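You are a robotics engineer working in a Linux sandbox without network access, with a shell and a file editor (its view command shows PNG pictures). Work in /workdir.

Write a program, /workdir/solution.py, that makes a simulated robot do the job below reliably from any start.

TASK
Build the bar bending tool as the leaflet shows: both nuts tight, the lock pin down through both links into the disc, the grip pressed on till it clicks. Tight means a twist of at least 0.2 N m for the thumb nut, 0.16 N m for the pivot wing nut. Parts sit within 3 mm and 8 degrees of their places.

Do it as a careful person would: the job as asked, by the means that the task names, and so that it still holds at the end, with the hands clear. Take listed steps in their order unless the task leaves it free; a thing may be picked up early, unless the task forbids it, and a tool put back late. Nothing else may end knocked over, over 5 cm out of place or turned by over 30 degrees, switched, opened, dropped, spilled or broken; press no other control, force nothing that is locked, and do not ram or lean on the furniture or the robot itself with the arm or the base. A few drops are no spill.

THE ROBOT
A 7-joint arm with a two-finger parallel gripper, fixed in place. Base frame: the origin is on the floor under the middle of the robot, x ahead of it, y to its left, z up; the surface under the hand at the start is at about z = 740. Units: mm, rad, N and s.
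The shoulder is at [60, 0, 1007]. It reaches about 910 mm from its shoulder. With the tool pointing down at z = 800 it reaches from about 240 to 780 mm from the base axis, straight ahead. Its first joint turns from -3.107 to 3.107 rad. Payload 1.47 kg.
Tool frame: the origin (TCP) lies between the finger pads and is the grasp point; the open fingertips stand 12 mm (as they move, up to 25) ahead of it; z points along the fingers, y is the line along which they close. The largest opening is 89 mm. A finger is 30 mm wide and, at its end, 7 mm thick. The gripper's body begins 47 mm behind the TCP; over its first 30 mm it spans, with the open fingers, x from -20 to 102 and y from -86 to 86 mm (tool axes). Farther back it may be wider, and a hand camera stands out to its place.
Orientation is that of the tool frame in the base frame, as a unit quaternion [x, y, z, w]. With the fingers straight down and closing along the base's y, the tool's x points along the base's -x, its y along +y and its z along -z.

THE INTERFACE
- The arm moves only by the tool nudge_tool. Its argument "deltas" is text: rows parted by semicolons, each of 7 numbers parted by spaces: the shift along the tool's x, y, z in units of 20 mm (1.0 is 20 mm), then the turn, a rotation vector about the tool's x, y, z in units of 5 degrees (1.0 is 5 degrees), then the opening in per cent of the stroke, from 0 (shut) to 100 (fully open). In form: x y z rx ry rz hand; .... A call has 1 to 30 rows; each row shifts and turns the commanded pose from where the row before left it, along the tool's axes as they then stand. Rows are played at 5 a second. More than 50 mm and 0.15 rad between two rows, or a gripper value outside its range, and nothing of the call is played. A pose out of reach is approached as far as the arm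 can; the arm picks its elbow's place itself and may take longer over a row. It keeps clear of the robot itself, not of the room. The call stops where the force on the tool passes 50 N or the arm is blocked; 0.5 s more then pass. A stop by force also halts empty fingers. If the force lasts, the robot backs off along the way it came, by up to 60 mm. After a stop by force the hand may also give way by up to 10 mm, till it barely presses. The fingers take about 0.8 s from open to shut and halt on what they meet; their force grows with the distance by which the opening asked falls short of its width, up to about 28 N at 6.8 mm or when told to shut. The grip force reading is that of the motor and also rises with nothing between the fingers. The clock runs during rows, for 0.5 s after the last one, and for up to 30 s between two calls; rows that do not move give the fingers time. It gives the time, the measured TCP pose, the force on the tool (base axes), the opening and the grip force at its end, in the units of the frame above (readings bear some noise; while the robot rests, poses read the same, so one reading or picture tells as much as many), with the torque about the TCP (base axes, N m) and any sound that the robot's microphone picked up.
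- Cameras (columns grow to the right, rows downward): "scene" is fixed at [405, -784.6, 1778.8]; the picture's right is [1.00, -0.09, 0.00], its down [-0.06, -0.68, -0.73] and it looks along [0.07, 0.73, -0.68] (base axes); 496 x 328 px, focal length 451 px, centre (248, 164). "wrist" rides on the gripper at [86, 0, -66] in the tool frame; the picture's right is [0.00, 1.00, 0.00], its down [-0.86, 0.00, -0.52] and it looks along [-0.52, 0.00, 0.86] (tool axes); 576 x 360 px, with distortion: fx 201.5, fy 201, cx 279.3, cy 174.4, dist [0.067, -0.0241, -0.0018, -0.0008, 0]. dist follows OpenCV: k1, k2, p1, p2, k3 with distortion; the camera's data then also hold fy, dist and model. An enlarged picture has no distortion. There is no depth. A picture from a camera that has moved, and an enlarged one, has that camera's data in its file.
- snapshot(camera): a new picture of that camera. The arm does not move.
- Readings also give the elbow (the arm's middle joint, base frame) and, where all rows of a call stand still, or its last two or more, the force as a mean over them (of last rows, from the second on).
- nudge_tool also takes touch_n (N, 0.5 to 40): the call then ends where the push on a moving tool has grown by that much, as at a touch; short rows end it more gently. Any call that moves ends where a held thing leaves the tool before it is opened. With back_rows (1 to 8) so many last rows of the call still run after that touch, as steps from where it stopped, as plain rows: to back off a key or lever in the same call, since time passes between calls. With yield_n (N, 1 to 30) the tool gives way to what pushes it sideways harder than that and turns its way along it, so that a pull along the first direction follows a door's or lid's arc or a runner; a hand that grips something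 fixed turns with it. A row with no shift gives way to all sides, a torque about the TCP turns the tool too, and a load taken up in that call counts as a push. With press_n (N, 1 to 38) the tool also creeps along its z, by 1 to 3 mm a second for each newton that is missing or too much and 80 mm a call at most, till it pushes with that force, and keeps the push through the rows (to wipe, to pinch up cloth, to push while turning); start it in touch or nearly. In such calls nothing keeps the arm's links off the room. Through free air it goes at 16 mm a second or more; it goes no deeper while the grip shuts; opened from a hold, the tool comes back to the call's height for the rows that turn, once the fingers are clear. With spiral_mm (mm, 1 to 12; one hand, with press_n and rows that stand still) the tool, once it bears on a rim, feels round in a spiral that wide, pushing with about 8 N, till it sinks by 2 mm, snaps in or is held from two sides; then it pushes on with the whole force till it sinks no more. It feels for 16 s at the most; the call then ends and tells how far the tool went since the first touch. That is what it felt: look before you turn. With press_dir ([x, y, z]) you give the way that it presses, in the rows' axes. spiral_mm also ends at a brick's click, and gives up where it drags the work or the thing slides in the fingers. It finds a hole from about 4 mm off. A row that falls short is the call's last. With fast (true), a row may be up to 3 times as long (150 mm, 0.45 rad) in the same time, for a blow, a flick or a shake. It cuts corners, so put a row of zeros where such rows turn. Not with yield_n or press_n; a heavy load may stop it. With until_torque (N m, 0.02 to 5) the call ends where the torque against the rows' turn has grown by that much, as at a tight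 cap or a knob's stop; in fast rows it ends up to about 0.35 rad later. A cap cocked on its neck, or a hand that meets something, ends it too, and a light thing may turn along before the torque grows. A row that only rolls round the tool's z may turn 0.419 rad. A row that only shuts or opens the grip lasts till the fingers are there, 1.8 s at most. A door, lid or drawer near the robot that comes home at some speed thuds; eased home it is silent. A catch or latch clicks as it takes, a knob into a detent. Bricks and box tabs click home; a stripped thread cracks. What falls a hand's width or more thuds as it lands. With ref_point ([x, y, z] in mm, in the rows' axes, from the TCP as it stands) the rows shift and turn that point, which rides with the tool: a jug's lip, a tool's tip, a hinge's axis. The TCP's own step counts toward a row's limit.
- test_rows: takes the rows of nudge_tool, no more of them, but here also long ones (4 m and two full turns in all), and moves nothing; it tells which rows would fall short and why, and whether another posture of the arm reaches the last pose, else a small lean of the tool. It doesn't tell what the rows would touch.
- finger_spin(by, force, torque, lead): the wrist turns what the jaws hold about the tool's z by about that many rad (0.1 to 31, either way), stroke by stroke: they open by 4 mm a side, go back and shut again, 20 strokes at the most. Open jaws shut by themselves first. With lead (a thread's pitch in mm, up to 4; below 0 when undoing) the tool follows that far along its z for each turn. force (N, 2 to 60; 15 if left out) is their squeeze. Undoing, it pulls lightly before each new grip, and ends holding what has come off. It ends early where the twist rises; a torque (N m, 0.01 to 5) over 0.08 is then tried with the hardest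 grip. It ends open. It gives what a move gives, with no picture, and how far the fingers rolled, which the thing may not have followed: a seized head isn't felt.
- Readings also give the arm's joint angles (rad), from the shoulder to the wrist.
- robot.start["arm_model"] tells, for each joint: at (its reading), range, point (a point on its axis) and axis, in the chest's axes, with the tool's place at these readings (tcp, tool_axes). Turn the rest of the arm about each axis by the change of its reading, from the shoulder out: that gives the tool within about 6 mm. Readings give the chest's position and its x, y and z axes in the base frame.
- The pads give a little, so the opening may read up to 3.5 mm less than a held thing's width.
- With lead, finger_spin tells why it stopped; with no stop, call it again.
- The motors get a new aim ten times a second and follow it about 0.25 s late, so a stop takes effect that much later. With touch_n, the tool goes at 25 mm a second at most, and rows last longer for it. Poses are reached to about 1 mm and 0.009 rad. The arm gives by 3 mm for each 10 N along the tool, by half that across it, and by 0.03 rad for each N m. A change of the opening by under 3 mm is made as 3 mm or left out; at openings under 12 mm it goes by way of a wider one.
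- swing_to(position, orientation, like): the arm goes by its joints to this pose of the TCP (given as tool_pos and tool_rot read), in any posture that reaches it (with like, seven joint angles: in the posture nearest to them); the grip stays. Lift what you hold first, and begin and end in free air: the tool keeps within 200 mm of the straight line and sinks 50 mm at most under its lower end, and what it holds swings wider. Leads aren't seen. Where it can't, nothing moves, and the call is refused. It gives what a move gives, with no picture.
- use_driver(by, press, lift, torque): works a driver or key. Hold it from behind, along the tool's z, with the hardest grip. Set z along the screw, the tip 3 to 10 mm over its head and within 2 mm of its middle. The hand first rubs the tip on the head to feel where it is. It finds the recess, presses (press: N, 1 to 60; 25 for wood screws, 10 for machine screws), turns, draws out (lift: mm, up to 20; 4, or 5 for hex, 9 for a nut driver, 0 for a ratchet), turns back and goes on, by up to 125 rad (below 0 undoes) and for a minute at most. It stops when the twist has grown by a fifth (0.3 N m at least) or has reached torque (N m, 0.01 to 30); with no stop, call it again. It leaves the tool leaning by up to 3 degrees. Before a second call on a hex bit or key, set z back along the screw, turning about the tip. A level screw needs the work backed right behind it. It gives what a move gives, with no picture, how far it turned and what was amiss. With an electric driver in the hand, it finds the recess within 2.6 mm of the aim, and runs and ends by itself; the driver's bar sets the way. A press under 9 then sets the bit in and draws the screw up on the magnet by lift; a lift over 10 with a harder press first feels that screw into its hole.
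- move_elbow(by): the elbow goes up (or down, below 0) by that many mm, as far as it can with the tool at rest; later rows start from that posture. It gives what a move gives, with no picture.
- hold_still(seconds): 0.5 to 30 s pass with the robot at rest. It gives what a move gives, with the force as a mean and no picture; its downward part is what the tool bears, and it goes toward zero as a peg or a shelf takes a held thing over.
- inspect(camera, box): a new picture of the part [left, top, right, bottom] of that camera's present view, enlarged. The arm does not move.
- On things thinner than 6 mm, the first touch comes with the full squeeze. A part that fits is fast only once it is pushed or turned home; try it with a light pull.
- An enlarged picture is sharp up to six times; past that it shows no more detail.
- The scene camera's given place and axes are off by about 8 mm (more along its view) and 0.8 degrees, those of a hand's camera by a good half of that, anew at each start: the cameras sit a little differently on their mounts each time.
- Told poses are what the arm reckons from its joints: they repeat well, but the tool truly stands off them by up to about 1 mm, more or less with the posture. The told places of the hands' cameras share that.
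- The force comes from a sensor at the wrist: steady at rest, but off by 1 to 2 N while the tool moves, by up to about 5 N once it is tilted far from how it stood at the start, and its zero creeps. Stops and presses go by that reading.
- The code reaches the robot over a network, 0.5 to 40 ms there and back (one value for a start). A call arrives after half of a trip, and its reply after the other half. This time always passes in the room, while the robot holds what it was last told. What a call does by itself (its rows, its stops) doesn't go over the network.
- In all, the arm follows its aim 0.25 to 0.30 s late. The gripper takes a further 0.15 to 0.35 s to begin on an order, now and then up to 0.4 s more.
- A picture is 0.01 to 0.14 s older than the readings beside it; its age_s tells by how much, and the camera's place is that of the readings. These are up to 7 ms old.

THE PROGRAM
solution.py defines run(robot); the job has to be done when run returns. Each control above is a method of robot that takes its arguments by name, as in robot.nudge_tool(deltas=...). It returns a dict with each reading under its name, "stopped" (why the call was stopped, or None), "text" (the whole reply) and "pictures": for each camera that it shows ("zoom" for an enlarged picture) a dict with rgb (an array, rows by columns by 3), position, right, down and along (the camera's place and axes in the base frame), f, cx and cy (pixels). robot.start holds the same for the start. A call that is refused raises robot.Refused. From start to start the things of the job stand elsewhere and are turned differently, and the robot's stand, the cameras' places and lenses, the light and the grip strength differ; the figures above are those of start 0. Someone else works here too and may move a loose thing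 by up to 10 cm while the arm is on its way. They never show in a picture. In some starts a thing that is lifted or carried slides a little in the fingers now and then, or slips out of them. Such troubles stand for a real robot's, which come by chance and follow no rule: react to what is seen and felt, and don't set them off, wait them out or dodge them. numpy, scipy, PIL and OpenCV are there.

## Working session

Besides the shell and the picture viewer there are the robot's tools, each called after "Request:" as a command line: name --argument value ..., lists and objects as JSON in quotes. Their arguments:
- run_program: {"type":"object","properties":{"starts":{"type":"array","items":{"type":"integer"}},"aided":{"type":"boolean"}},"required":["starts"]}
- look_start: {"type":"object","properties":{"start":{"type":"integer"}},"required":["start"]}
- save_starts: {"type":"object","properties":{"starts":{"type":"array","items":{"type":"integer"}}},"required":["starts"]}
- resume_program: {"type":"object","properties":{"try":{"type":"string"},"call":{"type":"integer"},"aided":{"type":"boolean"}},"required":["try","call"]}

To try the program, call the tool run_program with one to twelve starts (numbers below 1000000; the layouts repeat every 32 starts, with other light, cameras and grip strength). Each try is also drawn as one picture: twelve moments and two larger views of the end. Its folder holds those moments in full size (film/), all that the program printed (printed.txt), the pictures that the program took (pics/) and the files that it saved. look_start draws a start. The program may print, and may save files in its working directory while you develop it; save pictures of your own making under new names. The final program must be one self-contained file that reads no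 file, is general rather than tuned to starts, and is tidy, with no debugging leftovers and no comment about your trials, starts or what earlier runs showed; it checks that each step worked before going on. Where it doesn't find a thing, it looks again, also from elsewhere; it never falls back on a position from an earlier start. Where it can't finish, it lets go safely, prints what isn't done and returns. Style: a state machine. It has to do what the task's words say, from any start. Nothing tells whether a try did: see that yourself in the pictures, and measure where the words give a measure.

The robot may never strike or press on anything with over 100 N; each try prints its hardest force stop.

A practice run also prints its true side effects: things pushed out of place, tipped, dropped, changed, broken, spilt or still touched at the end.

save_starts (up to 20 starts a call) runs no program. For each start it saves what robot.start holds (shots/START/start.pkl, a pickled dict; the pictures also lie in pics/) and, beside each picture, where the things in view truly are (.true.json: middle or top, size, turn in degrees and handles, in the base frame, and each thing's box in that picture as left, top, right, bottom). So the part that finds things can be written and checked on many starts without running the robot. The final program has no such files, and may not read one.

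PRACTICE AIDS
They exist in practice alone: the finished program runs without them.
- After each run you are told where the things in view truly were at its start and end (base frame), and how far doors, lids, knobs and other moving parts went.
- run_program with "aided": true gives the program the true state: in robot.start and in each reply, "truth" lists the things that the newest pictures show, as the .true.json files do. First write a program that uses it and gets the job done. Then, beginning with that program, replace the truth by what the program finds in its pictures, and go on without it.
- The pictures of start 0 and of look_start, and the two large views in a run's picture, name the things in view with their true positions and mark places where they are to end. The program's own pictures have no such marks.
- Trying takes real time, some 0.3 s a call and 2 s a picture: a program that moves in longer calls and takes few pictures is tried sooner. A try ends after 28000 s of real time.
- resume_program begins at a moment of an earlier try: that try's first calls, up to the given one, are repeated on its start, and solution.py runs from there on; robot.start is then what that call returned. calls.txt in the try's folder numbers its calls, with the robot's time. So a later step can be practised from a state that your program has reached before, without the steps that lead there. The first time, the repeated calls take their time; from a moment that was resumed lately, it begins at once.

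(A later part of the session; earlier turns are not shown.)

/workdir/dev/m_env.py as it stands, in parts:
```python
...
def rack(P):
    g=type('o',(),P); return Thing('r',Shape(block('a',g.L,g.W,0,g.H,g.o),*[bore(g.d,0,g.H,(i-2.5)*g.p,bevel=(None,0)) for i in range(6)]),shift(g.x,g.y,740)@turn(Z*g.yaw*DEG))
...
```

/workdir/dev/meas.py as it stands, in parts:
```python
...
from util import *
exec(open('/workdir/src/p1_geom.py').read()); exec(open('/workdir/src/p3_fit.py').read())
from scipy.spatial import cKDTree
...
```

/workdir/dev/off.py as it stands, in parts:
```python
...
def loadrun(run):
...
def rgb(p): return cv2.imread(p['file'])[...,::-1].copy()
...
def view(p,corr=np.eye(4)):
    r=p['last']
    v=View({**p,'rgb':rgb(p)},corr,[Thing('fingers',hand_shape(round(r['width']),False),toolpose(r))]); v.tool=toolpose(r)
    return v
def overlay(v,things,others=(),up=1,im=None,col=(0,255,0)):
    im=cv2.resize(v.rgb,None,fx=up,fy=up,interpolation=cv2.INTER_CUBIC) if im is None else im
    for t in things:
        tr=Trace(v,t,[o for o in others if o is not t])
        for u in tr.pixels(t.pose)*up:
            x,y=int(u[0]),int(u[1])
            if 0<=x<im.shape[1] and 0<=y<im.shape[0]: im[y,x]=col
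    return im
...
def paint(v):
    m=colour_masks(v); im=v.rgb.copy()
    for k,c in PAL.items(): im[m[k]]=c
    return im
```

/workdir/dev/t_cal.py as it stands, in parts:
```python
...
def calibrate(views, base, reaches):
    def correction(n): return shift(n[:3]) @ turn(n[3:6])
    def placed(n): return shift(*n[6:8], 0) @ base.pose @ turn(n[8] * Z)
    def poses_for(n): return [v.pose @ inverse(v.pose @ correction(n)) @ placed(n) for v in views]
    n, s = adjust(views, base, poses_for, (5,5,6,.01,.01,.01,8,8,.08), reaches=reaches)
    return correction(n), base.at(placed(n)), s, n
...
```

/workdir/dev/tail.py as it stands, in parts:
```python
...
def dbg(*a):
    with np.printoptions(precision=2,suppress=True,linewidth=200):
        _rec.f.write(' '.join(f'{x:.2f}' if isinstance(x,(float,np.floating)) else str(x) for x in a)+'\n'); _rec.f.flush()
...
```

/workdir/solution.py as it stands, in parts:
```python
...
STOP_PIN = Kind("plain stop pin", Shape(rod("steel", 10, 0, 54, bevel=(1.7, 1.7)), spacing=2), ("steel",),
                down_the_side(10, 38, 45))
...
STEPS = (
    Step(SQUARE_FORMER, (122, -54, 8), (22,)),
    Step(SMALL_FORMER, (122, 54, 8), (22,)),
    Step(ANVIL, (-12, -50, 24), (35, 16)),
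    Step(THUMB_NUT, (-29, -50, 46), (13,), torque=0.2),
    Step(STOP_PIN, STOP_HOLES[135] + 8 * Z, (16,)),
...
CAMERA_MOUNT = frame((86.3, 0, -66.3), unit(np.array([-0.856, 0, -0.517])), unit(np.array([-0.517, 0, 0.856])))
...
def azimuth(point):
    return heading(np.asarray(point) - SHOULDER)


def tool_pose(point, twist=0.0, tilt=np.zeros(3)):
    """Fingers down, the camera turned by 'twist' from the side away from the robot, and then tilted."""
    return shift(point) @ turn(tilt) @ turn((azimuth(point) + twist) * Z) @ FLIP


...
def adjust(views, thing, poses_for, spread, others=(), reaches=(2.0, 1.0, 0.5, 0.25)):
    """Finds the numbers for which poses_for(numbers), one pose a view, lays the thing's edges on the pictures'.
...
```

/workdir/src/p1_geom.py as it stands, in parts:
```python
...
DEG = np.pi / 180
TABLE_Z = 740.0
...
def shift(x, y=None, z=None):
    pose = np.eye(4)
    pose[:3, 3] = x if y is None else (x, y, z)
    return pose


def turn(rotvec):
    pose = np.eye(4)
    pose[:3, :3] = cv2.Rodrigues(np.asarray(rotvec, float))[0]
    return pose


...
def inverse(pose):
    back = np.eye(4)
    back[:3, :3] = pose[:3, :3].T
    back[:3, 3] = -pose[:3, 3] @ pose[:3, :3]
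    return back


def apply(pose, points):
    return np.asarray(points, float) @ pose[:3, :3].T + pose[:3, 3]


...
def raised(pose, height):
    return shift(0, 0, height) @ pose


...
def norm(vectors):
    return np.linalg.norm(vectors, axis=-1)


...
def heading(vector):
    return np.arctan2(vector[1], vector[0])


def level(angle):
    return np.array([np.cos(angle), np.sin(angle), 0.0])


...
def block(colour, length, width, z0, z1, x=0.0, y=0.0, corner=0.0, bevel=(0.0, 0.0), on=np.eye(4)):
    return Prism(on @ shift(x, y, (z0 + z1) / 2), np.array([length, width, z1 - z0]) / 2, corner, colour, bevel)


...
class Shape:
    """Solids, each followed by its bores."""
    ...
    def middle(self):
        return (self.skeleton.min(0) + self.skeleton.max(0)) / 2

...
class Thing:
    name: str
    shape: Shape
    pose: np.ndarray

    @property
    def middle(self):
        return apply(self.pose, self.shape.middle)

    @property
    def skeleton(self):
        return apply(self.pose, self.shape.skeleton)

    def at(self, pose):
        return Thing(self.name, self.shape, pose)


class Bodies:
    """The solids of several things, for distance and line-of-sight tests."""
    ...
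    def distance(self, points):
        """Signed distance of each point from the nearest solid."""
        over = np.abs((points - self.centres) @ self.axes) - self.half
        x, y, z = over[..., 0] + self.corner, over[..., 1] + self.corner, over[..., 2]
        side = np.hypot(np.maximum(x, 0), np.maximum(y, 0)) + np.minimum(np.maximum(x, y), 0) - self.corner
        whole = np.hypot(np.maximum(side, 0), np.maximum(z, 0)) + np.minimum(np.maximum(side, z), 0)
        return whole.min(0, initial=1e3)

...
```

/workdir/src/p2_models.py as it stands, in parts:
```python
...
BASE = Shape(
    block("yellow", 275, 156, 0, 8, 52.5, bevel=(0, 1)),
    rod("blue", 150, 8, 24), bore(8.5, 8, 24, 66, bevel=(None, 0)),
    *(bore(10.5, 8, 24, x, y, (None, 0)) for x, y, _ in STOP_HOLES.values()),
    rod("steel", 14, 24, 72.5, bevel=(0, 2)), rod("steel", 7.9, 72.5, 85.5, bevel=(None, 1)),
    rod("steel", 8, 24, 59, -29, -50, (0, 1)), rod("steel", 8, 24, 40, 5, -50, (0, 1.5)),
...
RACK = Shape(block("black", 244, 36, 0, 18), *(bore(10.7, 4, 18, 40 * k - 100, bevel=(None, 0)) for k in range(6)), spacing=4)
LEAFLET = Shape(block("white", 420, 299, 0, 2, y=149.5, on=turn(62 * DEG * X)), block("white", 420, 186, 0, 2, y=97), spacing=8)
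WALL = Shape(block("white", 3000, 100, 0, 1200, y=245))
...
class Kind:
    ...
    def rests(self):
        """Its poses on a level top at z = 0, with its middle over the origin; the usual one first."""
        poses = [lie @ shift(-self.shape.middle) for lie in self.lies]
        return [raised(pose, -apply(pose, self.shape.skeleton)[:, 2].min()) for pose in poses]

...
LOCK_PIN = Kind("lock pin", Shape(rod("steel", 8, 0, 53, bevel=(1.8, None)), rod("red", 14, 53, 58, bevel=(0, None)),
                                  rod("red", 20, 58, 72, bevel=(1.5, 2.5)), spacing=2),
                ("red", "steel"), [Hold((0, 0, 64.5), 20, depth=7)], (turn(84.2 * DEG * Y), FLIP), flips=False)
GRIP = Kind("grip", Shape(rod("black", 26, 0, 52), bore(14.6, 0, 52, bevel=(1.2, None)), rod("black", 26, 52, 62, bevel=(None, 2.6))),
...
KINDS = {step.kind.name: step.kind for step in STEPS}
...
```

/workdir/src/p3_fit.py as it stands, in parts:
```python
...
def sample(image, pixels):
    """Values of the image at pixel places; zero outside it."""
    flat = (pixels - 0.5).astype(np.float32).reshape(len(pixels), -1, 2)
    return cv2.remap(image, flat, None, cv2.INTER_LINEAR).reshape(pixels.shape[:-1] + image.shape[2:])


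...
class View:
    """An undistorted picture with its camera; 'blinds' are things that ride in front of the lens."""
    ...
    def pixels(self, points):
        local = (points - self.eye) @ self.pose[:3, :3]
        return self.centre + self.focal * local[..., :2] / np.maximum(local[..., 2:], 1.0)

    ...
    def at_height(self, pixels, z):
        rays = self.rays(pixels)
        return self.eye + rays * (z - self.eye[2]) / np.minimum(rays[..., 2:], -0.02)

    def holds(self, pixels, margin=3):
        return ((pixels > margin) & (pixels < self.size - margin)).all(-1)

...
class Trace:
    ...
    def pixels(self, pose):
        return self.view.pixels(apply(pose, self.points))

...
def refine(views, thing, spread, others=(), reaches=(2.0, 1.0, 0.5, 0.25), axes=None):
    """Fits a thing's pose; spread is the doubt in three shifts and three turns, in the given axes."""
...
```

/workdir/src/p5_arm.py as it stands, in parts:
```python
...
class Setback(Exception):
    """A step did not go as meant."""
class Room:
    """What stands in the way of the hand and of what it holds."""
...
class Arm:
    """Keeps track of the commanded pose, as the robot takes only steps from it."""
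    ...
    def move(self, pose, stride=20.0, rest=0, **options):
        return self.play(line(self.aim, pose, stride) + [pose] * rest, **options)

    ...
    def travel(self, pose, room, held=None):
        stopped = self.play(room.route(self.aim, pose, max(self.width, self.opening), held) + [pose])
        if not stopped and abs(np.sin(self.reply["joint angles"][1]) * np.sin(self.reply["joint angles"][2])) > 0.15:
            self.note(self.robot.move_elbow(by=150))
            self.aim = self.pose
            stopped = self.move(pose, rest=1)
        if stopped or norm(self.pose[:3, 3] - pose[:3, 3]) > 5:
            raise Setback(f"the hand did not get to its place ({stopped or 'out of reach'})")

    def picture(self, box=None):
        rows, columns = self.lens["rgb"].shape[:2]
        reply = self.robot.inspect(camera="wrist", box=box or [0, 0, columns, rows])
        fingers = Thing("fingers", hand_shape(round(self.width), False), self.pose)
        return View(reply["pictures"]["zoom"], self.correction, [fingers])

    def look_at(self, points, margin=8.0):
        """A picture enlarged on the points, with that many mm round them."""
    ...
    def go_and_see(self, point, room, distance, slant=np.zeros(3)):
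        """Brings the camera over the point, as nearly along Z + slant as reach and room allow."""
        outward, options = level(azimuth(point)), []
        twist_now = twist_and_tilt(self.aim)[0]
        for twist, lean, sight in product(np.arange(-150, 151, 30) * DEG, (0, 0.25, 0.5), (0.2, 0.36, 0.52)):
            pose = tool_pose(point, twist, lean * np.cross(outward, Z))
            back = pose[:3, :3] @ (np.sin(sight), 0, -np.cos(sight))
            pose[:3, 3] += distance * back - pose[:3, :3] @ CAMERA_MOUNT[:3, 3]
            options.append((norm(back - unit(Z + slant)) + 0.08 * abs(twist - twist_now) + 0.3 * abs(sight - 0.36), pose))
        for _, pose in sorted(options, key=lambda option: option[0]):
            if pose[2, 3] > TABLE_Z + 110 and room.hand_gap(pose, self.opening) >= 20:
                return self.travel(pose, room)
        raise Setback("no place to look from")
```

View /workdir/tmp/a.png

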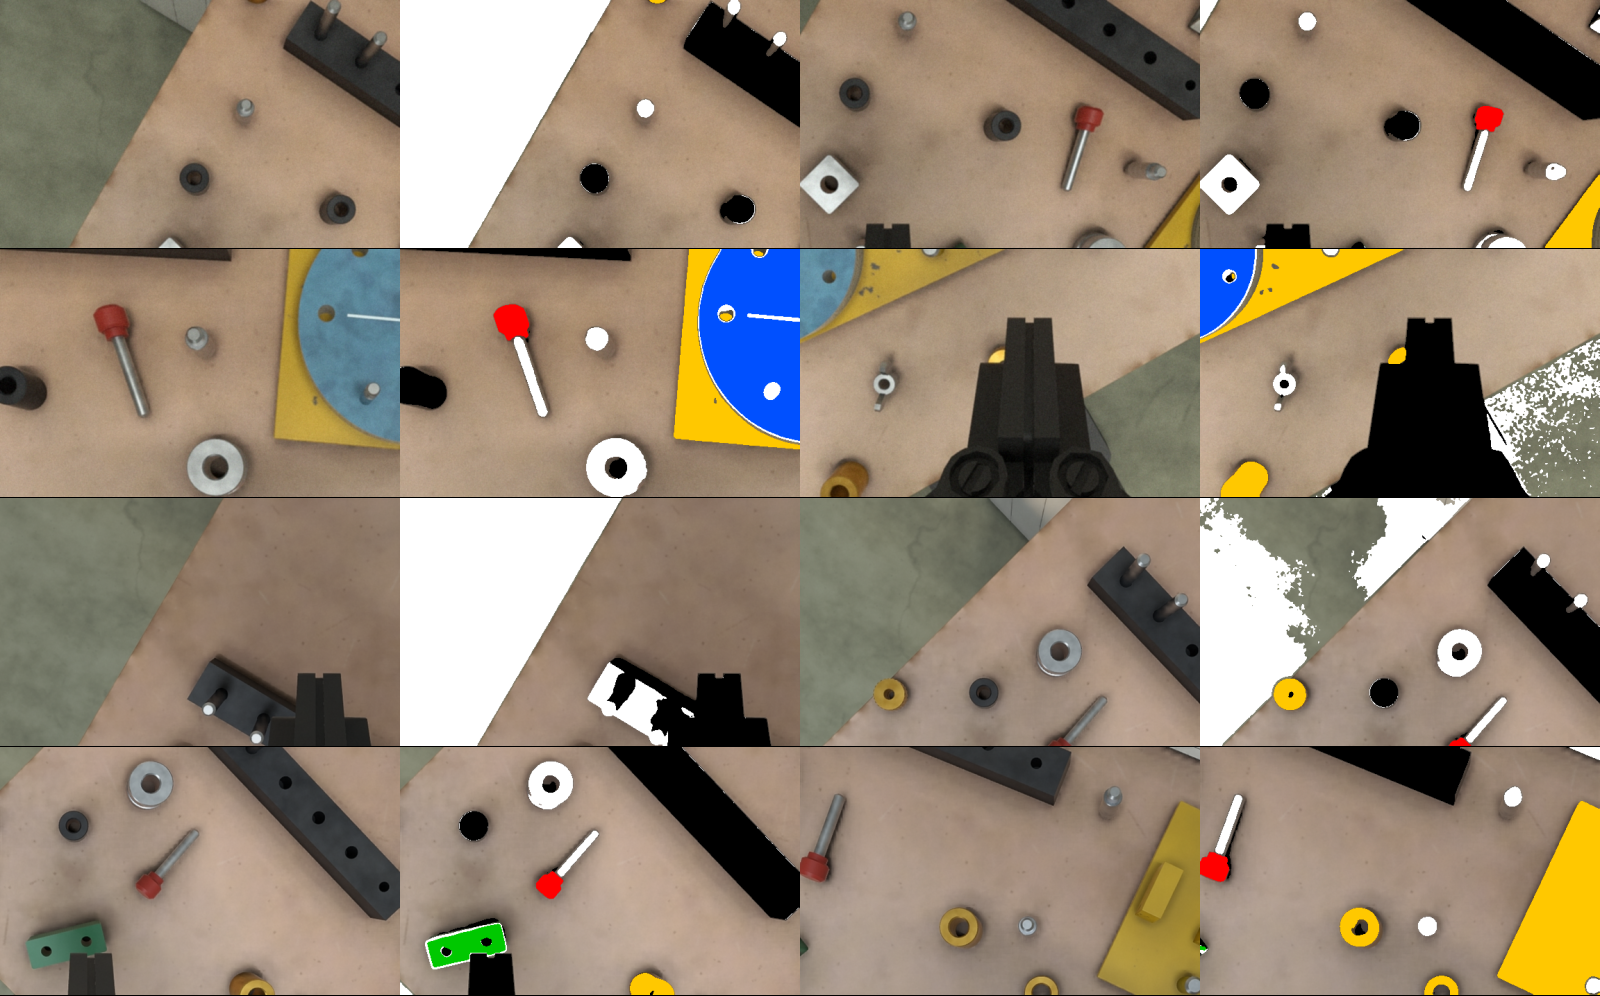

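```bash
cd /workdir && cat > src/p4_see.py <<'EOF'
# ---------------------------------------------------------------- colours and blobs

def colour_masks(view):
    """Sorts the pixels by their colour, judged against that of the bench top."""
    logs = np.log(cv2.GaussianBlur(view.rgb.astype(np.float32), (0, 0), 1.2) + 6)
    tones = np.stack([logs[..., 0] - logs[..., 1], logs[..., 1] - logs[..., 2], logs.max(-1)], -1)
    woody = ((tones > (0.05, 0.0, 4.2)) & (tones < (0.45, 0.5, 5.55))).all(-1)
    bench = np.median(tones[woody], 0) if woody.mean() > 0.05 else np.array([0.2, 0.17, 5.2])
    red, yellow, light = np.moveaxis(tones - bench, -1, 0)
    tests = {"red": (red > 0.25) & (yellow < 0.7 * red),
             "brass": (yellow > 0.3) & (red > -0.3),
             "green": (red < -0.42) & (yellow > -0.17),
             "blue": (red < -0.42) & (yellow < -0.17),
             "black": light < -0.85,
             "steel": (red + yellow < -0.13) | (red < -0.12)}
    masks, free = {}, np.ones(red.shape, bool)
    for name, test in tests.items():
        masks[name], free = test & free, free & ~test
    masks["bench"] = free
    masks["white"] = (red < -0.07) & (light > -0.15) & ~masks["blue"]
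    return masks


def find_pattern(view, centre, reach, z, pattern):
    """The level pose near the centre at which pattern(x, y), weights for some colours, agrees best with the view."""
    cell, masks = 4.0, colour_masks(view)
    span, own = np.arange(-reach - 250, reach + 251, cell), np.arange(-248, 249, cell)
    ground = np.stack([*np.meshgrid(span + centre[0], span + centre[1]), np.full((len(span),) * 2, z)], -1)
    plans = {name: sample(mask.astype(np.float32), view.pixels(ground)) for name, mask in masks.items()}
    (x, y), best = np.meshgrid(own, own), (-1.0, None)
    for angle in np.arange(0, 360, 4) * DEG:
        weights = pattern(x * np.cos(angle) + y * np.sin(angle), y * np.cos(angle) - x * np.sin(angle))
        score = sum(cv2.matchTemplate(plans[name], weight.astype(np.float32), cv2.TM_CCORR) / weight[weight > 0].sum()
                    for name, weight in weights.items()) / len(weights)
        row, column = np.add(np.unravel_index(score.argmax(), score.shape), len(own) // 2)
        if score.max() > best[0]:
            best = score.max(), shift(*ground[row, column, :2], TABLE_Z) @ turn(angle * Z)
    return best


def base_pattern(x, y):
    disc, plate, around = np.hypot(x, y) < 75, (abs(x - 52) < 137) & (abs(y) < 78), (abs(x - 52) < 165) & (abs(y) < 105)
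    return {"blue": 1.5 * disc - 0.5 * around, "brass": 1.5 * (plate & ~disc) - 0.5 * around}


def leaflet_pattern(x, y):
    sheet, around = (abs(x) < 212) & (abs(y - 20) < 20), (abs(x) < 245) & (abs(y + 10) < 30)
    return {"white": 1.0 * sheet - (around & ~sheet), "bench": 1.0 * (around & ~sheet) - sheet}


def rack_pattern(x, y):
    return {"black": 2.0 * ((abs(x) < 124) & (abs(y) < 20)) - ((abs(x) < 144) & (abs(y) < 40))}


def disc(radius):
    return cv2.getStructuringElement(cv2.MORPH_ELLIPSE, (2 * round(radius) + 1,) * 2)


def silhouette(view, things, grow=0.0):
    mask = np.zeros(view.rgb.shape[:2], np.uint8)
    for thing in things:
        for prism, rims in zip(thing.shape.prisms, thing.shape.rims):
            points = apply(thing.pose, rims[:, 0])
            points = points[(points - view.eye) @ view.pose[:3, 2] > 10]
            if prism.colour and len(points):
                cv2.fillConvexPoly(mask, cv2.convexHull(view.pixels(points).astype(np.int32)), 1)
    return cv2.dilate(mask, disc(grow)).astype(bool)


class Blob:
    """A patch of a picture that no known thing explains."""

    def __init__(self, view, mask, masks, hidden):
        self.view, self.mask = view, mask
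        self.pixels = np.argwhere(mask)[:, ::-1] + 0.5
        ground = view.at_height(self.pixels, TABLE_Z + 15)
        self.corners = np.c_[cv2.boxPoints(cv2.minAreaRect(ground[:, :2].astype(np.float32))), ground[:4, 2]]
        self.middle = self.corners.mean(0)
        short, long = sorted(np.diff(self.corners[:3], axis=0), key=norm)
        self.size, self.heading = np.array([norm(short), norm(long)]), heading(long)
        self.colours = {name for name in ("red", "brass", "green") if masks[name][mask].mean() > 0.17} or {"steel", "black"}
        self.whole = view.holds(self.pixels).all() and not (mask & hidden).any()

    def share_under(self, things):
        return silhouette(self.view, things, 2.5 * self.view.scale(self.middle))[self.mask].mean()


def find_blobs(view, known):
    """The unexplained patches on the bench top, the largest first."""
    masks, scale = colour_masks(view), view.scale(view.at_height(view.size / 2, TABLE_Z))
    top = cv2.morphologyEx(masks["bench"].astype(np.uint8), cv2.MORPH_OPEN, disc(8 * scale))
    if not top.any():
        return []
    cv2.fillConvexPoly(top, cv2.convexHull(cv2.findNonZero(top)), 1)
    odd = cv2.erode(top, disc(3 * scale)) & ~masks["bench"] & ~silhouette(view, known, 4 * scale) & ~silhouette(view, view.blinds, 8)
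    odd = cv2.morphologyEx(cv2.morphologyEx(odd, cv2.MORPH_OPEN, disc(1.2 * scale)), cv2.MORPH_CLOSE, disc(2 * scale))
    count, labels = cv2.connectedComponents(cv2.dilate(odd, disc(2.5 * scale)))
    patches = sorted(((labels == k) & (odd > 0) for k in range(1, count)), key=np.sum, reverse=True)
    hidden = silhouette(view, view.blinds, 11)
    blobs = [Blob(view, patch, masks, hidden) for patch in patches if patch.sum() > 50 * scale ** 2]
    return [blob for blob in blobs if blob.size[0] > 7]


def guesses(blob, kind, ground):
    """Poses in which a part of this kind, resting at that height, might show as the blob."""
    for rank, rest in enumerate(kind.rests):
        points = apply(rest, kind.shape.skeleton)
        length, width, height = np.ptp(points, axis=0)
        low, top = blob.view.at_height(blob.view.pixels(blob.middle), ground + np.array([[0.55], [0.95]]) * height)
        plan, smear = np.sort([length, width]), 2.5 * norm((top - low)[:2])
        if (blob.size > 1.15 * plan + smear + 6).any() or (blob.size < 0.75 * plan - 14).any():
            continue
        if not kind.folds and abs(rest[2, 2]) > 0.99:
            angles = [0.0]
        elif plan[1] < 45:
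            angles = np.arange(0, 360 / (max(kind.folds, 1) if abs(rest[2, 2]) > 0.99 else 1 + kind.flips), 22.5) * DEG
        else:
            angles = blob.heading + (width > length) * np.pi / 2 + np.add.outer((0, np.pi), np.array([-9, 0, 9]) / plan[1]).ravel()
        for angle, centre in product(angles, (low, top) if smear > 8 else ((low + top) / 2,)):
            yield rank, Thing(kind.name, kind.shape, shift(*centre[:2], ground) @ turn(angle * Z) @ rest)


def identify(blob, close_view, kinds, others, ground=TABLE_Z):
    """The part that explains the blob best, and how well."""
    def tried(rank, part, view, spread, reaches):
        part, support = refine([view], part, (spread, spread, 0, 0, 0, spread / part.shape.radius), others, reaches)
        return support * blob.share_under([part]) ** 2 * (0.85 if rank else 1), rank, part

    rough = [tried(rank, part, blob.view, 5, (3.5, 1.5)) for kind in kinds if blob.colours & set(kind.colours)
             for rank, part in guesses(blob, kind, ground)]
    distinct = []
    for _, rank, part in sorted(rough, key=lambda trial: -trial[0]):
        if not any(part.name == other.name and norm(part.skeleton - other.skeleton).max() < 3 for _, other in distinct):
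            distinct.append((rank, part))
    fine = [tried(rank, part, close_view, 2, (1.2, 0.6, 0.35)) for rank, part in distinct[:6]]
    return sorted(fine, key=lambda trial: -trial[0])


EOF
sed -i 's/("red", "steel"), \[Hold/("red",), [Hold/' src/p2_models.py
cat > dev/t_id.py <<'EOF'
__name__='x'; exec(open('/workdir/dev/t_cal.py').read())
run=sys.argv[1]
st,log,pics=loadrun(run)
sc,pose=find_pattern(View(st['pictures']['scene']),(400,0),700,TABLE_Z+16,base_pattern)
v=view(pics[1]); sc,pose=find_pattern(v,pose[:3,3],100,TABLE_Z+16,base_pattern)
base=Thing('base',BASE,pose)
base,s=refine([v],base,(8,8,0,0,0,.08),reaches=(8,5,3,2),axes=base.pose)
c,base,s,n=calibrate([view(p) for p in pics[3:9]],base,(6,4,2,1,.5,.25,.25))
v=view(pics[2],c); p=base.pose[:3,3]
sc,lp=find_pattern(v,p,350,TABLE_Z,leaflet_pattern)
L,s=refine([v],Thing('leaflet',LEAFLET,lp),(10,10,0,0,0,.05),reaches=(8,4,2,1.5))
sc,rp=find_pattern(v,p,500,TABLE_Z+14,rack_pattern)
R,s=refine([v],Thing('rack',RACK,rp),(10,10,0,0,0,.05),reaches=(8,4,2,1.5))
ims=[]
for i in map(int,sys.argv[2:]):
    v=view(pics[i],c); known=[base,L,R,Thing('wall',WALL,L.pose)]; found=[]
    for b in find_blobs(v,known):
        t=time.time()
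        r=identify(b,v,KINDS.values(),known[:3]) if b.whole else []
        print(i,b.middle[:2].round(),b.size.round(),b.colours,b.whole,[f'{p.name}/{k} {s:.2f}' for s,k,p in r[:3]],'%.1fs'%(time.time()-t))
        if r: found.append(r[0][2])
    ims.append(overlay(v,found+known[:3]))
sheet(ims,2)
EOF
python3 dev/t_id.py 009_start0 14 16 21 24
```

```text
14 [285. 480.] [24. 28.] {'steel', 'black'} True ['stop roller/0 0.61', 'grip/1 0.28', 'stop roller/1 0.27'] 0.9s
14 [175. 534.] [23. 24.] {'steel', 'black'} True ['stop roller/0 0.65', 'grip/2 0.37', 'grip/1 0.36'] 0.7s
14 [230. 580.] [14. 14.] {'steel', 'black'} True ['shouldered pin/0 0.50', 'plain stop pin/0 0.39', 'stop roller/0 0.22'] 0.4s
14 [141. 488.] [ 9. 20.] {'steel', 'black'} False [] 0.0s
14 [322. 643.] [ 7. 10.] {'steel', 'black'} False [] 0.0s
16 [136. 468.] [37. 38.] {'steel', 'black'} False [] 0.0s
16 [341. 446.] [22. 72.] {'red'} True ['lock pin/0 0.16', 'lock pin/0 0.15', 'lock pin/0 0.02'] 0.1s
16 [285. 480.] [24. 28.] {'steel', 'black'} True ['stop roller/0 0.59', 'stop roller/1 0.27', 'grip/2 0.26'] 0.9s
16 [175. 534.] [23. 24.] {'steel', 'black'} True ['stop roller/0 0.64', 'grip/1 0.36', 'grip/2 0.36'] 0.7s
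16 [347. 367.] [14. 30.] {'steel', 'black'} False [] 0.0s
16 [398. 412.] [13. 16.] {'steel', 'black'} True ['shouldered pin/0 0.52', 'shouldered pin/1 0.27', 'shouldered pin/1 0.26'] 0.5s
16 [230. 580.] [13. 14.] {'steel', 'black'} True ['shouldered pin/0 0.45', 'plain stop pin/0 0.30', 'stop roller/0 0.20'] 0.4s
21 [329. 222.] [29. 38.] {'brass'} False [] 0.0s
21 [414. 212.] [18. 21.] {'steel', 'black'} True ['wing nut/0 0.50', 'wing nut/0 0.41', 'wing nut/0 0.40'] 1.2s
24 [635.  98.] [ 28. 141.] {'red'} True ['lever handle/0 0.60', 'lever link/0 0.28', 'lever link/0 0.27'] 0.3s
24 [624. -22.] [31. 68.] {'steel', 'black'} False [] 0.0s
```

```bash
cd /workdir && python3 - <<'EOF'
s=open('src/p4_see.py').read()
old=s[s.index("        self.corners = np.c_[cv2.boxPoints"):s.index("        self.colours = {name")]
new='''        axes = np.linalg.eigh(np.cov(ground.T))[1]
        low, high = (ground @ axes).min(0), (ground @ axes).max(0)
        self.middle, self.size, self.heading = axes @ (low + high) / 2, np.sort((high - low)[1:]), heading(axes[:, 2])
        self.ground = ground
'''
s=s.replace(old,new)
open('src/p4_see.py','w').write(s)
s=open('src/p5_arm.py').read()
s=s.replace('''if not stopped and abs(np.sin(self.reply["joint angles"][1]) * np.sin(self.reply["joint angles"][2])) > 0.15:''',
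'''if not stopped and abs(np.sin(self.reply["joint angles"][1]) * np.sin(self.reply["joint angles"][2])) > 0.35:''')
s=s.replace("(0, 0.25, 0.5), (0.2, 0.36, 0.52)):","(0, 0.25, 0.5), (0.1, 0.25, 0.45)):").replace("0.3 * abs(sight - 0.36)","1.2 * abs(sight - 0.25)")
open('src/p5_arm.py','w').write(s)
s=open('src/p1_geom.py').read()
s=s.replace('''    pose: np.ndarray

    @property
    def middle(self):''','''    pose: np.ndarray
    score: float = 0.0

    @property
    def middle(self):''').replace("return Thing(self.name, self.shape, pose)","return Thing(self.name, self.shape, pose, self.score)")
open('src/p1_geom.py','w').write(s)
EOF
cat > src/p6_bench.py <<'EOF'
# ---------------------------------------------------------------- what is known of the bench

SURVEY_SPOTS = ((-360, 90), (-360, -90), (-360, -260), (-120, -260), (-120, -90),
                (130, -90), (130, -260), (380, -260), (380, -90), (380, 90))
CALIBRATION_POSES = (((0, 0, 220), 0), ((-40, 45, 150), 0), ((-40, -45, 150), 0), ((0, 0, 160), 2.1), ((0, 0, 160), -2.1))


def on_the_level(spread, thing):
    return spread, spread, 0, 0, 0, spread / thing.shape.radius


class Bench:
    """The things on the bench top, as the hand's camera last saw them."""

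    def __init__(self, arm):
        self.arm = arm
        self.base = self.rack = self.leaflet = None
        self.loose, self.strange, self.built = [], [], []

    @property
    def assembly(self):
        return [self.base] + [part.at(self.base.pose @ part.pose) for part in self.built]

    @property
    def things(self):
        wall = self.leaflet and Thing("wall", WALL, self.leaflet.pose)
        return [thing for thing in (*self.assembly, self.rack, self.leaflet, wall, *self.loose) if thing]

    def room(self, without=None):
        return Room(thing for thing in self.things + self.strange if thing is not without)

    def neighbours(self, thing):
        return [other for other in self.things if other is not thing and other.shape is not WALL
                and norm(other.middle - thing.middle) < other.shape.radius + thing.shape.radius + 40]

    def locate(self, name, shape, pattern, height, near, reach):
        """Finds a large thing in the camera's whole view."""
        view = self.arm.picture()
        agreement, pose = find_pattern(view, near, reach, TABLE_Z + height, pattern)
        thing = Thing(name, shape, pose)
        thing, support = refine([view], thing, on_the_level(10, thing), reaches=(8, 5, 3, 2))
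        dbg('locate', name, agreement, support, thing.pose[:2, 3], heading(thing.pose[:, 0]) / DEG)
        if agreement < 0.3 or support < 0.35:
            raise Setback(f"the {name} was not found")
        return thing

    def find_fixtures(self, near):
        arm = self.arm
        arm.travel(tool_pose(near + 310 * Z, 0, 0.5 * np.cross(level(azimuth(near)), Z)), self.room())
        self.leaflet = self.locate("leaflet", LEAFLET, leaflet_pattern, 0, near, 400)
        self.rack = self.locate("rack", RACK, rack_pattern, 14, near, 550)
        arm.go_and_see(near, self.room(), 340)
        self.base = self.locate("base", BASE, base_pattern, 16, near, 150)

    def calibrate(self):
        """Finds how the camera truly sits on the hand, from several views of the base."""
        arm, base, views = self.arm, self.base, []
        pivot = base.pose[:3, 3]
        for offset, twist in CALIBRATION_POSES:
            arm.travel(tool_pose(pivot + apply(turn(azimuth(pivot) * Z), offset), twist), self.room())
            views.append(arm.look_at(pivot + [85 * Z, *(75 * level(angle) + 24 * Z for angle in range(7))]))

        def unpack(numbers):
            return shift(numbers[:3]) @ turn(numbers[3:6]), shift(*numbers[6:8], 0) @ base.pose @ turn(numbers[8] * Z)

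        def poses_for(numbers):
            correction, pose = unpack(numbers)
            return [view.pose @ inverse(view.pose @ correction) @ pose for view in views]

        numbers, support = adjust(views, base, poses_for, (5, 5, 6, 0.01, 0.01, 0.01, 8, 8, 0.08),
                                  reaches=(6, 4, 2, 1, 0.5, 0.25, 0.25))
        dbg('calibrate', support, numbers[:3], numbers[3:6] / DEG)
        if support < 0.5:
            raise Setback("the views of the base do not agree")
        correction, base.pose = unpack(numbers)
        arm.correction = arm.correction @ correction

    def survey(self, slant=np.zeros(3)):
        for x, y in SURVEY_SPOTS:
            self.visit(apply(self.leaflet.pose, (x, y, 0)), 340, slant)
        for thing in self.strange[:8]:
            if thing in self.strange:
                self.visit(thing.middle, 300, slant)

    def visit(self, point, distance, slant=np.zeros(3)):
        self.arm.go_and_see(point, self.room(), distance, slant)
        self.scan(point)

    def scan(self, point):
        """Brings what is known of the surroundings of a point up to date."""
        view = self.arm.look_at(point, 0.42 * norm((self.arm.pose @ CAMERA_MOUNT)[:3, 3] - point))
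        covered = silhouette(view, [*view.blinds, self.leaflet], 8).astype(np.uint8)

        def share_in_sight(thing):
            pixels = view.pixels(thing.skeleton)
            return (view.holds(pixels, 5) & (sample(covered, pixels) == 0)).mean()

        self.strange = [thing for thing in self.strange if share_in_sight(thing) < 1]
        if share_in_sight(self.rack) > 0.6:
            self.rack, support = refine([view], self.rack, on_the_level(5, self.rack), self.neighbours(self.rack), (5, 3, 1.5, 0.8))
            dbg('rack', support)
        for part in [part for part in self.loose if share_in_sight(part) > 0.9]:
            seen, support = refine([view], part, on_the_level(2, part), self.neighbours(part), (2, 1))
            dbg('  still', part.name, support, norm(seen.middle - part.middle))
            if support < 0.25 or norm(seen.middle - part.middle) > 3:
                self.loose.remove(part)
        for hole in RACK.prisms[1:]:
            pin = Thing(STOP_PIN.name, STOP_PIN.shape, self.rack.pose @ hole.place @ shift(-hole.half * Z))
            if share_in_sight(pin) == 1 and all(norm(part.middle - pin.middle) > 15 for part in self.loose):
                pin, pin.score = refine([view], pin, on_the_level(1, pin), self.neighbours(pin), (1.5, 0.8))
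                dbg('  pin', hole.place[0, 3], pin.score)
                self.loose += [pin] * (pin.score > 0.4)
        for blob in find_blobs(view, self.things):
            x, y, _ = apply(inverse(self.leaflet.pose), blob.middle)
            if not (-540 < x < 560 and -380 < y < 190) or blob.share_under(self.loose) > 0.5:
                continue
            mark = Thing("unknown thing", Shape(block("black", *blob.size[::-1], 0, 30)),
                         shift(*blob.middle[:2], TABLE_Z) @ turn(blob.heading * Z))
            trials = identify(blob, self.arm.look_at(blob.ground, 22), KINDS.values(), self.neighbours(mark)) if blob.whole else []
            dbg('  blob', blob.middle[:2].round(), blob.size.round(), *blob.colours, blob.whole, [f'{p.name}/{k} {s:.2f}' for s, k, p in trials[:3]])
            if trials and trials[0][0] > 0.33:
                score, _, part = trials[0]
                part.score = score
                self.loose.append(part)
            else:
                self.strange.append(mark)
        bodies = Bodies(self.loose)
        self.strange = [thing for thing in self.strange if bodies.distance(thing.middle[None])[0] > 15]


EOF
cat > dev/e7.py <<'EOF'
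def run(robot):
    arm=Arm(robot); bench=Bench(arm)
    sc,pose=find_pattern(View(robot.start['pictures']['scene']),(400,0),700,TABLE_Z+16,base_pattern)
    arm.opening=0
    arm.move(raised(arm.aim,max(1050-arm.aim[2,3],0)))
    bench.find_fixtures(pose[:3,3])
    bench.calibrate()
    bench.survey()
    from collections import Counter
    need=Counter(s.kind.name for s in STEPS); got=Counter(p.name for p in bench.loose)
    dbg('RESULT missing',dict(need-got),'extra',dict(got-need),'strange',len(bench.strange),'min score',min(p.score for p in bench.loose))
    _pk.dump(([(p.name,p.pose,p.score) for p in bench.things],arm.correction),open('world.pkl','wb'))
    lp=bench.leaflet.pose
    sc=View(robot.start['pictures']['scene']); u=sc.pixels(apply(lp@turn(62*DEG*X),[(x,y,0) for x in (85,205) for y in (5,95)]))
    robot.inspect(camera='scene',box=[int(v) for v in (*u.min(0)-8,*u.max(0)+8)])
EOF
cat src/p*.py dev/e7.py dev/tail.py > solution.py && python3 -c "import solution"
```

```text
(no output)
```

Request:
run_program --starts '[1,2]' --aided true

```text
start 1: the program ran to its end; ended at 82 s after 82 calls; force stops 0; side effects: none; picture: runs/010_start1/film.png
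truly, at the start (base frame, mm): bender base middle [538.0, 220.0, 783.0], turned -42.0 degrees; anvil block middle [193.0, 431.0, 751.0], turned -70.0 degrees; plain stop pin middle [283.0, 544.0, 771.0], turned -45.0 degrees; plain stop pin middle [311.0, 516.0, 771.0], turned -45.0 degrees; stop roller middle [395.0, 324.0, 753.0], turned 157.0 degrees; stop roller middle [147.0, 309.0, 753.0], turned 142.0 degrees; lever link middle [837.0, 26.0, 744.0], turned 99.0 degrees; lever link middle [612.0, -93.0, 744.0], turned -60.0 degrees; large former middle [426.0, 97.0, 752.0], turned -78.0 degrees; shouldered pin middle [478.0, 393.0, 760.0], turned -42.0 degrees; shouldered pin middle [297.0, 368.0, 760.0], turned -89.0 degrees; shouldered pin middle [494.0, 605.0, 760.0], turned -10.0 degrees; pressure roller middle [435.0, 599.0, 752.0], turned -15.0 degrees; lever handle middle [732.0, -60.0, 771.0], turned -44.0 degrees; thrust washer middle [344.0, 406.0, 744.0], turned -43.0 degrees; lock pin middle [218.0, 573.0, 747.0], turned -69.0 degrees
truly, at the end (base frame, mm): bender base middle [538.0, 220.0, 783.0], turned -42.0 degrees; anvil block middle [193.0, 431.0, 751.0], turned -70.0 degrees; plain stop pin middle [283.0, 544.0, 771.0], turned -45.0 degrees; plain stop pin middle [311.0, 516.0, 771.0], turned -45.0 degrees; stop roller middle [395.0, 324.0, 753.0], turned 157.0 degrees; stop roller middle [147.0, 309.0, 753.0], turned 142.0 degrees; lever link middle [837.0, 26.0, 744.0], turned 99.0 degrees; lever link middle [612.0, -93.0, 744.0], turned -60.0 degrees; large former middle [426.0, 97.0, 752.0], turned -78.0 degrees; shouldered pin middle [478.0, 393.0, 760.0], turned -42.0 degrees; shouldered pin middle [297.0, 368.0, 760.0],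 turned -89.0 degrees; shouldered pin middle [494.0, 605.0, 760.0], turned -10.0 degrees; pressure roller middle [435.0, 599.0, 752.0], turned -15.0 degrees; lever handle middle [732.0, -60.0, 771.0], turned -44.0 degrees; thrust washer middle [344.0, 406.0, 744.0], turned -43.0 degrees; lock pin middle [218.0, 573.0, 747.0], turned -69.0 degrees

start 2: the program ran to its end; ended at 75 s after 63 calls; force stops 0; side effects: none; picture: runs/010_start2/film.png
truly, at the start (base frame, mm): bender base middle [420.0, 284.0, 783.0], turned -43.0 degrees; anvil block middle [37.0, 523.0, 751.0], turned -39.0 degrees; plain stop pin middle [133.0, 575.0, 771.0], turned -51.0 degrees; plain stop pin middle [159.0, 544.0, 771.0], turned -51.0 degrees; stop roller middle [161.0, 440.0, 753.0], turned -94.0 degrees; stop roller middle [235.0, 739.0, 753.0], turned -161.0 degrees; lever link middle [793.0, 146.0, 744.0], turned 80.0 degrees; lever link middle [549.0, 14.0, 744.0], turned -94.0 degrees; large former middle [95.0, 410.0, 752.0], turned -160.0 degrees; shouldered pin middle [41.0, 436.0, 760.0], turned 153.0 degrees; shouldered pin middle [208.0, 403.0, 760.0], turned -87.0 degrees; shouldered pin middle [389.0, 484.0, 760.0], turned 16.0 degrees; pressure roller middle [242.0, 660.0, 752.0], turned -8.0 degrees; lever handle middle [704.0, 234.0, 771.0], turned -159.0 degrees; thrust washer middle [211.0, 343.0, 744.0], turned 59.0 degrees; lock pin middle [227.0, 561.0, 747.0], turned -127.0 degrees
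truly, at the end (base frame, mm): bender base middle [420.0, 284.0, 783.0], turned -43.0 degrees; anvil block middle [37.0, 523.0, 751.0], turned -39.0 degrees; plain stop pin middle [133.0, 575.0, 771.0], turned -51.0 degrees; plain stop pin middle [159.0, 544.0, 771.0], turned -51.0 degrees; stop roller middle [161.0, 440.0, 753.0], turned -94.0 degrees; stop roller middle [235.0, 739.0, 753.0], turned -161.0 degrees; lever link middle [793.0, 146.0, 744.0], turned 80.0 degrees; lever link middle [549.0, 14.0, 744.0], turned -94.0 degrees; large former middle [95.0, 410.0, 752.0], turned -160.0 degrees; shouldered pin middle [208.0, 403.0, 760.0], turned -87.0 degrees; shouldered pin middle [389.0, 484.0, 760.0], turned 16.0 degrees; pressure roller middle [242.0, 660.0, 752.0], turned -8.0 degrees; lever handle middle [704.0, 234.0, 771.0], turned -159.0 degrees; thrust washer middle [211.0, 343.0, 744.0], turned 59.0 degrees; lock pin middle [227.0, 561.0, 747.0], turned -127.0 degrees; small former middle [136.0, 334.0, 752.0], turned -32.0 degrees
```

```bash
cd /workdir && grep -v '^   ' runs/010_start1/trace.txt | grep -v still | cut -c1-150 | head -90; grep -v '^  ' runs/010_start2/trace.txt | cut -c1-200
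```

```text
locate leaflet 0.57 0.51 [559.38 358.37] -45.38
locate rack 0.71 0.80 [353.57 471.7 ] 135.26
locate base 0.76 0.72 [495.84 255.67] -41.95
calibrate 0.74 [ 1.61 -0.02 -4.72] [0.21 0.11 0.33]
  blob [437. 598.] [30. 34.] brass True ['pressure roller/0 0.65', 'thrust washer/0 0.24', 'thumb nut/0 0.20']
  blob [243. 583.] [10. 28.] steel black False []
rack 0.59
  pin -60.00 0.12
  pin -20.00 0.15
  pin 20.00 0.17
  pin 60.00 0.57
  pin 100.00 0.65
  blob [262. 402.] [36. 67.] steel black False []
  blob [193. 440.] [37. 53.] green False []
  blob [219. 572.] [16. 70.] red True ['lock pin/0 0.13', 'lock pin/0 0.04', 'lock pin/0 0.02']
  blob [155. 462.] [20. 61.] steel black True ['grip/0 0.12', 'grip/0 0.07', 'grip/0 0.07']
  blob [342. 410.] [27. 29.] brass True ['thrust washer/0 0.68', 'thumb nut/0 0.60', 'thumb nut/1 0.36']
  blob [359. 362.] [13. 17.] steel black False []
  blob [326. 370.] [ 9. 17.] steel black False []
  blob [194. 431.] [29. 68.] green True ['anvil block/0 0.92', 'anvil block/0 0.92', 'anvil block/1 0.30']
  blob [171. 365.] [40. 45.] steel black True ['square former/0 0.72', 'square former/0 0.72', 'small former/0 0.24']
  blob [260. 332.] [26. 30.] brass True ['thumb nut/0 0.82', 'thrust washer/0 0.43', 'thumb nut/1 0.42']
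  blob [148. 310.] [22. 33.] steel black True ['stop roller/0 0.73', 'grip/2 0.26', 'stop roller/0 0.25']
  blob [308. 364.] [11. 16.] steel black True ['shouldered pin/0 0.82', 'plain stop pin/0 0.34', 'plain stop pin/0 0.27']
  blob [366. 172.] [128. 137.] steel black True []
  blob [309. 301.] [51. 75.] steel black True []
  blob [249. 370.] [48. 71.] steel black True ['large former/1 0.02', 'large former/1 0.02', 'large former/1 0.02']
  blob [326. 251.] [37. 38.] steel black True ['small former/0 0.59', 'square former/0 0.40', 'square former/0 0.35']
  blob [211. 251.] [25. 68.] steel black True ['grip/0 0.05', 'grip/0 0.05', 'grip/0 0.05']
  blob [148. 418.] [20. 40.] steel black False []
  blob [395. 321.] [10. 21.] steel black False []
  blob [250. 202.] [ 9. 12.] steel black True ['square former/1 0.16', 'square former/1 0.14', 'square former/1 0.12']
  blob [458. 131.] [ 8. 10.] steel black False []
rack 0.64
  pin -100.00 0.31
  pin -60.00 0.32
  pin -20.00 0.21
  pin 20.00 0.16
  blob [408. 189.] [ 15. 101.] steel black False []
  blob [396. 324.] [23. 26.] steel black True ['stop roller/0 0.78', 'grip/2 0.30', 'grip/1 0.28']
  blob [482. 393.] [14. 14.] steel black True ['shouldered pin/0 0.80', 'plain stop pin/0 0.41', 'stop roller/0 0.24']
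  blob [717. 131.] [49. 69.] steel black False []
  blob [571.  83.] [ 35. 187.] steel black True []
  blob [671.  57.] [27. 68.] steel black True ['grip/0 0.62', 'grip/0 0.56', 'grip/0 0.29']
  blob [732.  64.] [16. 19.] steel black True ['square former/1 0.06', 'square former/1 0.05', 'small former/1 0.05']
  blob [467. 156.] [ 7. 28.] steel black False []
  blob [559.  21.] [79. 91.] steel black False []
  blob [589. -54.] [31. 74.] red True ['lock pin/0 0.02', 'lock pin/0 0.02', 'lock pin/0 0.02']
  blob [426.  97.] [50. 50.] steel black True ['large former/0 0.55', 'small former/0 0.09']
  blob [468.  16.] [19. 38.] steel black True ['wing nut/0 0.55', 'wing nut/1 0.47', 'wing nut/0 0.32']
  blob [514.  -6.] [ 9. 10.] steel black True ['shouldered pin/0 0.05', 'plain stop pin/0 0.05', 'shouldered pin/0 0.04']
  blob [514. -61.] [ 8. 11.] steel black True ['stop roller/1 0.12', 'stop roller/1 0.10', 'stop roller/1 0.09']
  blob [ 604. -194.] [165. 241.] steel black True []
  blob [614. -93.] [ 28. 150.] red True ['lever link/0 0.91', 'lever link/0 0.59', 'lever handle/0 0.16']
  blob [725. -55.] [ 32. 121.] red False []
  blob [533.  63.] [39. 57.] steel black False []
  blob [617.  41.] [16. 33.] steel black True ['grip/0 0.10', 'grip/0 0.10', 'grip/0 0.10']
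  blob [514. -45.] [10. 17.] steel black False []
  blob [777. 210.] [ 76. 123.] steel black False []
  blob [836.  25.] [ 30. 151.] red True ['lever link/0 0.82', 'lever link/0 0.59', 'lever handle/0 0.19']
  blob [ 717. -134.] [ 36. 141.] steel black True []
  blob [735. -65.] [ 35. 147.] red True ['lever handle/0 0.76', 'lever handle/0 0.42', 'lever handle/0 0.40']
  blob [813. 232.] [ 51. 186.] steel black True []
rack 0.65
  pin -20.00 0.10
  pin 20.00 0.15
  blob [218. 573.] [17. 70.] red True ['lock pin/0 0.15', 'lock pin/0 0.03', 'lock pin/0 0.02']
  blob [594. -25.] [ 87. 225.] steel black True []
  blob [519. -58.] [ 42. 156.] steel black True []
  blob [499.  67.] [15. 19.] steel black True ['shouldered pin/0 0.06', 'shouldered pin/1 0.06', 'stop roller/1 0.04']
RESULT missing {'shouldered pin': 1, 'lock pin': 1} extra {} strange 7 min score 0.55
real 71.76 cpu 11.37 pics 59
locate leaflet 0.68 0.83 [485.21 436.5 ] -45.11
locate rack 0.85 0.65 [196.17 500.12] 129.32
locate base 0.80 0.69 [383.65 321.26] -42.69
calibrate 0.77 [3.38 2.82 6.22] [ 0.34 -0.45 -0.08]
rack 0.65
rack 0.80
rack 0.65
rack 0.85
RESULT missing {} extra {} strange 1 min score 0.38
real 61.35 cpu 9.22 pics 42
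```

```bash
cd /workdir && python3 - <<'EOF'
exec(open('/workdir/dev/off.py').read())
ims=[]
st,log,pics=loadrun('010_start1')
tiles=[i for i in range(9,len(pics)-1) if log[pics[i]['call']-2][0]!='inspect']
print(tiles)
for i in [tiles[k] for k in (0,1,2,3,6,7)]:
    v=view(pics[i]); ims+=[v.rgb,paint(v)]
sheet(ims,4,size=(400,249))
print(LOCK_PIN.rests[0], np.ptp(apply(LOCK_PIN.rests[0],LOCK_PIN.shape.skeleton),axis=0))
EOF
```

```text
[9, 11, 15, 21, 28, 31, 35, 41, 45, 49, 51, 53, 54, 55]
[[  0.1    0.     0.99 -35.82]
 [  0.     1.     0.     0.  ]
 [ -0.99   0.     0.1    3.74]
 [  0.     0.     0.     1.  ]] [72.59 19.62 20.53]
```

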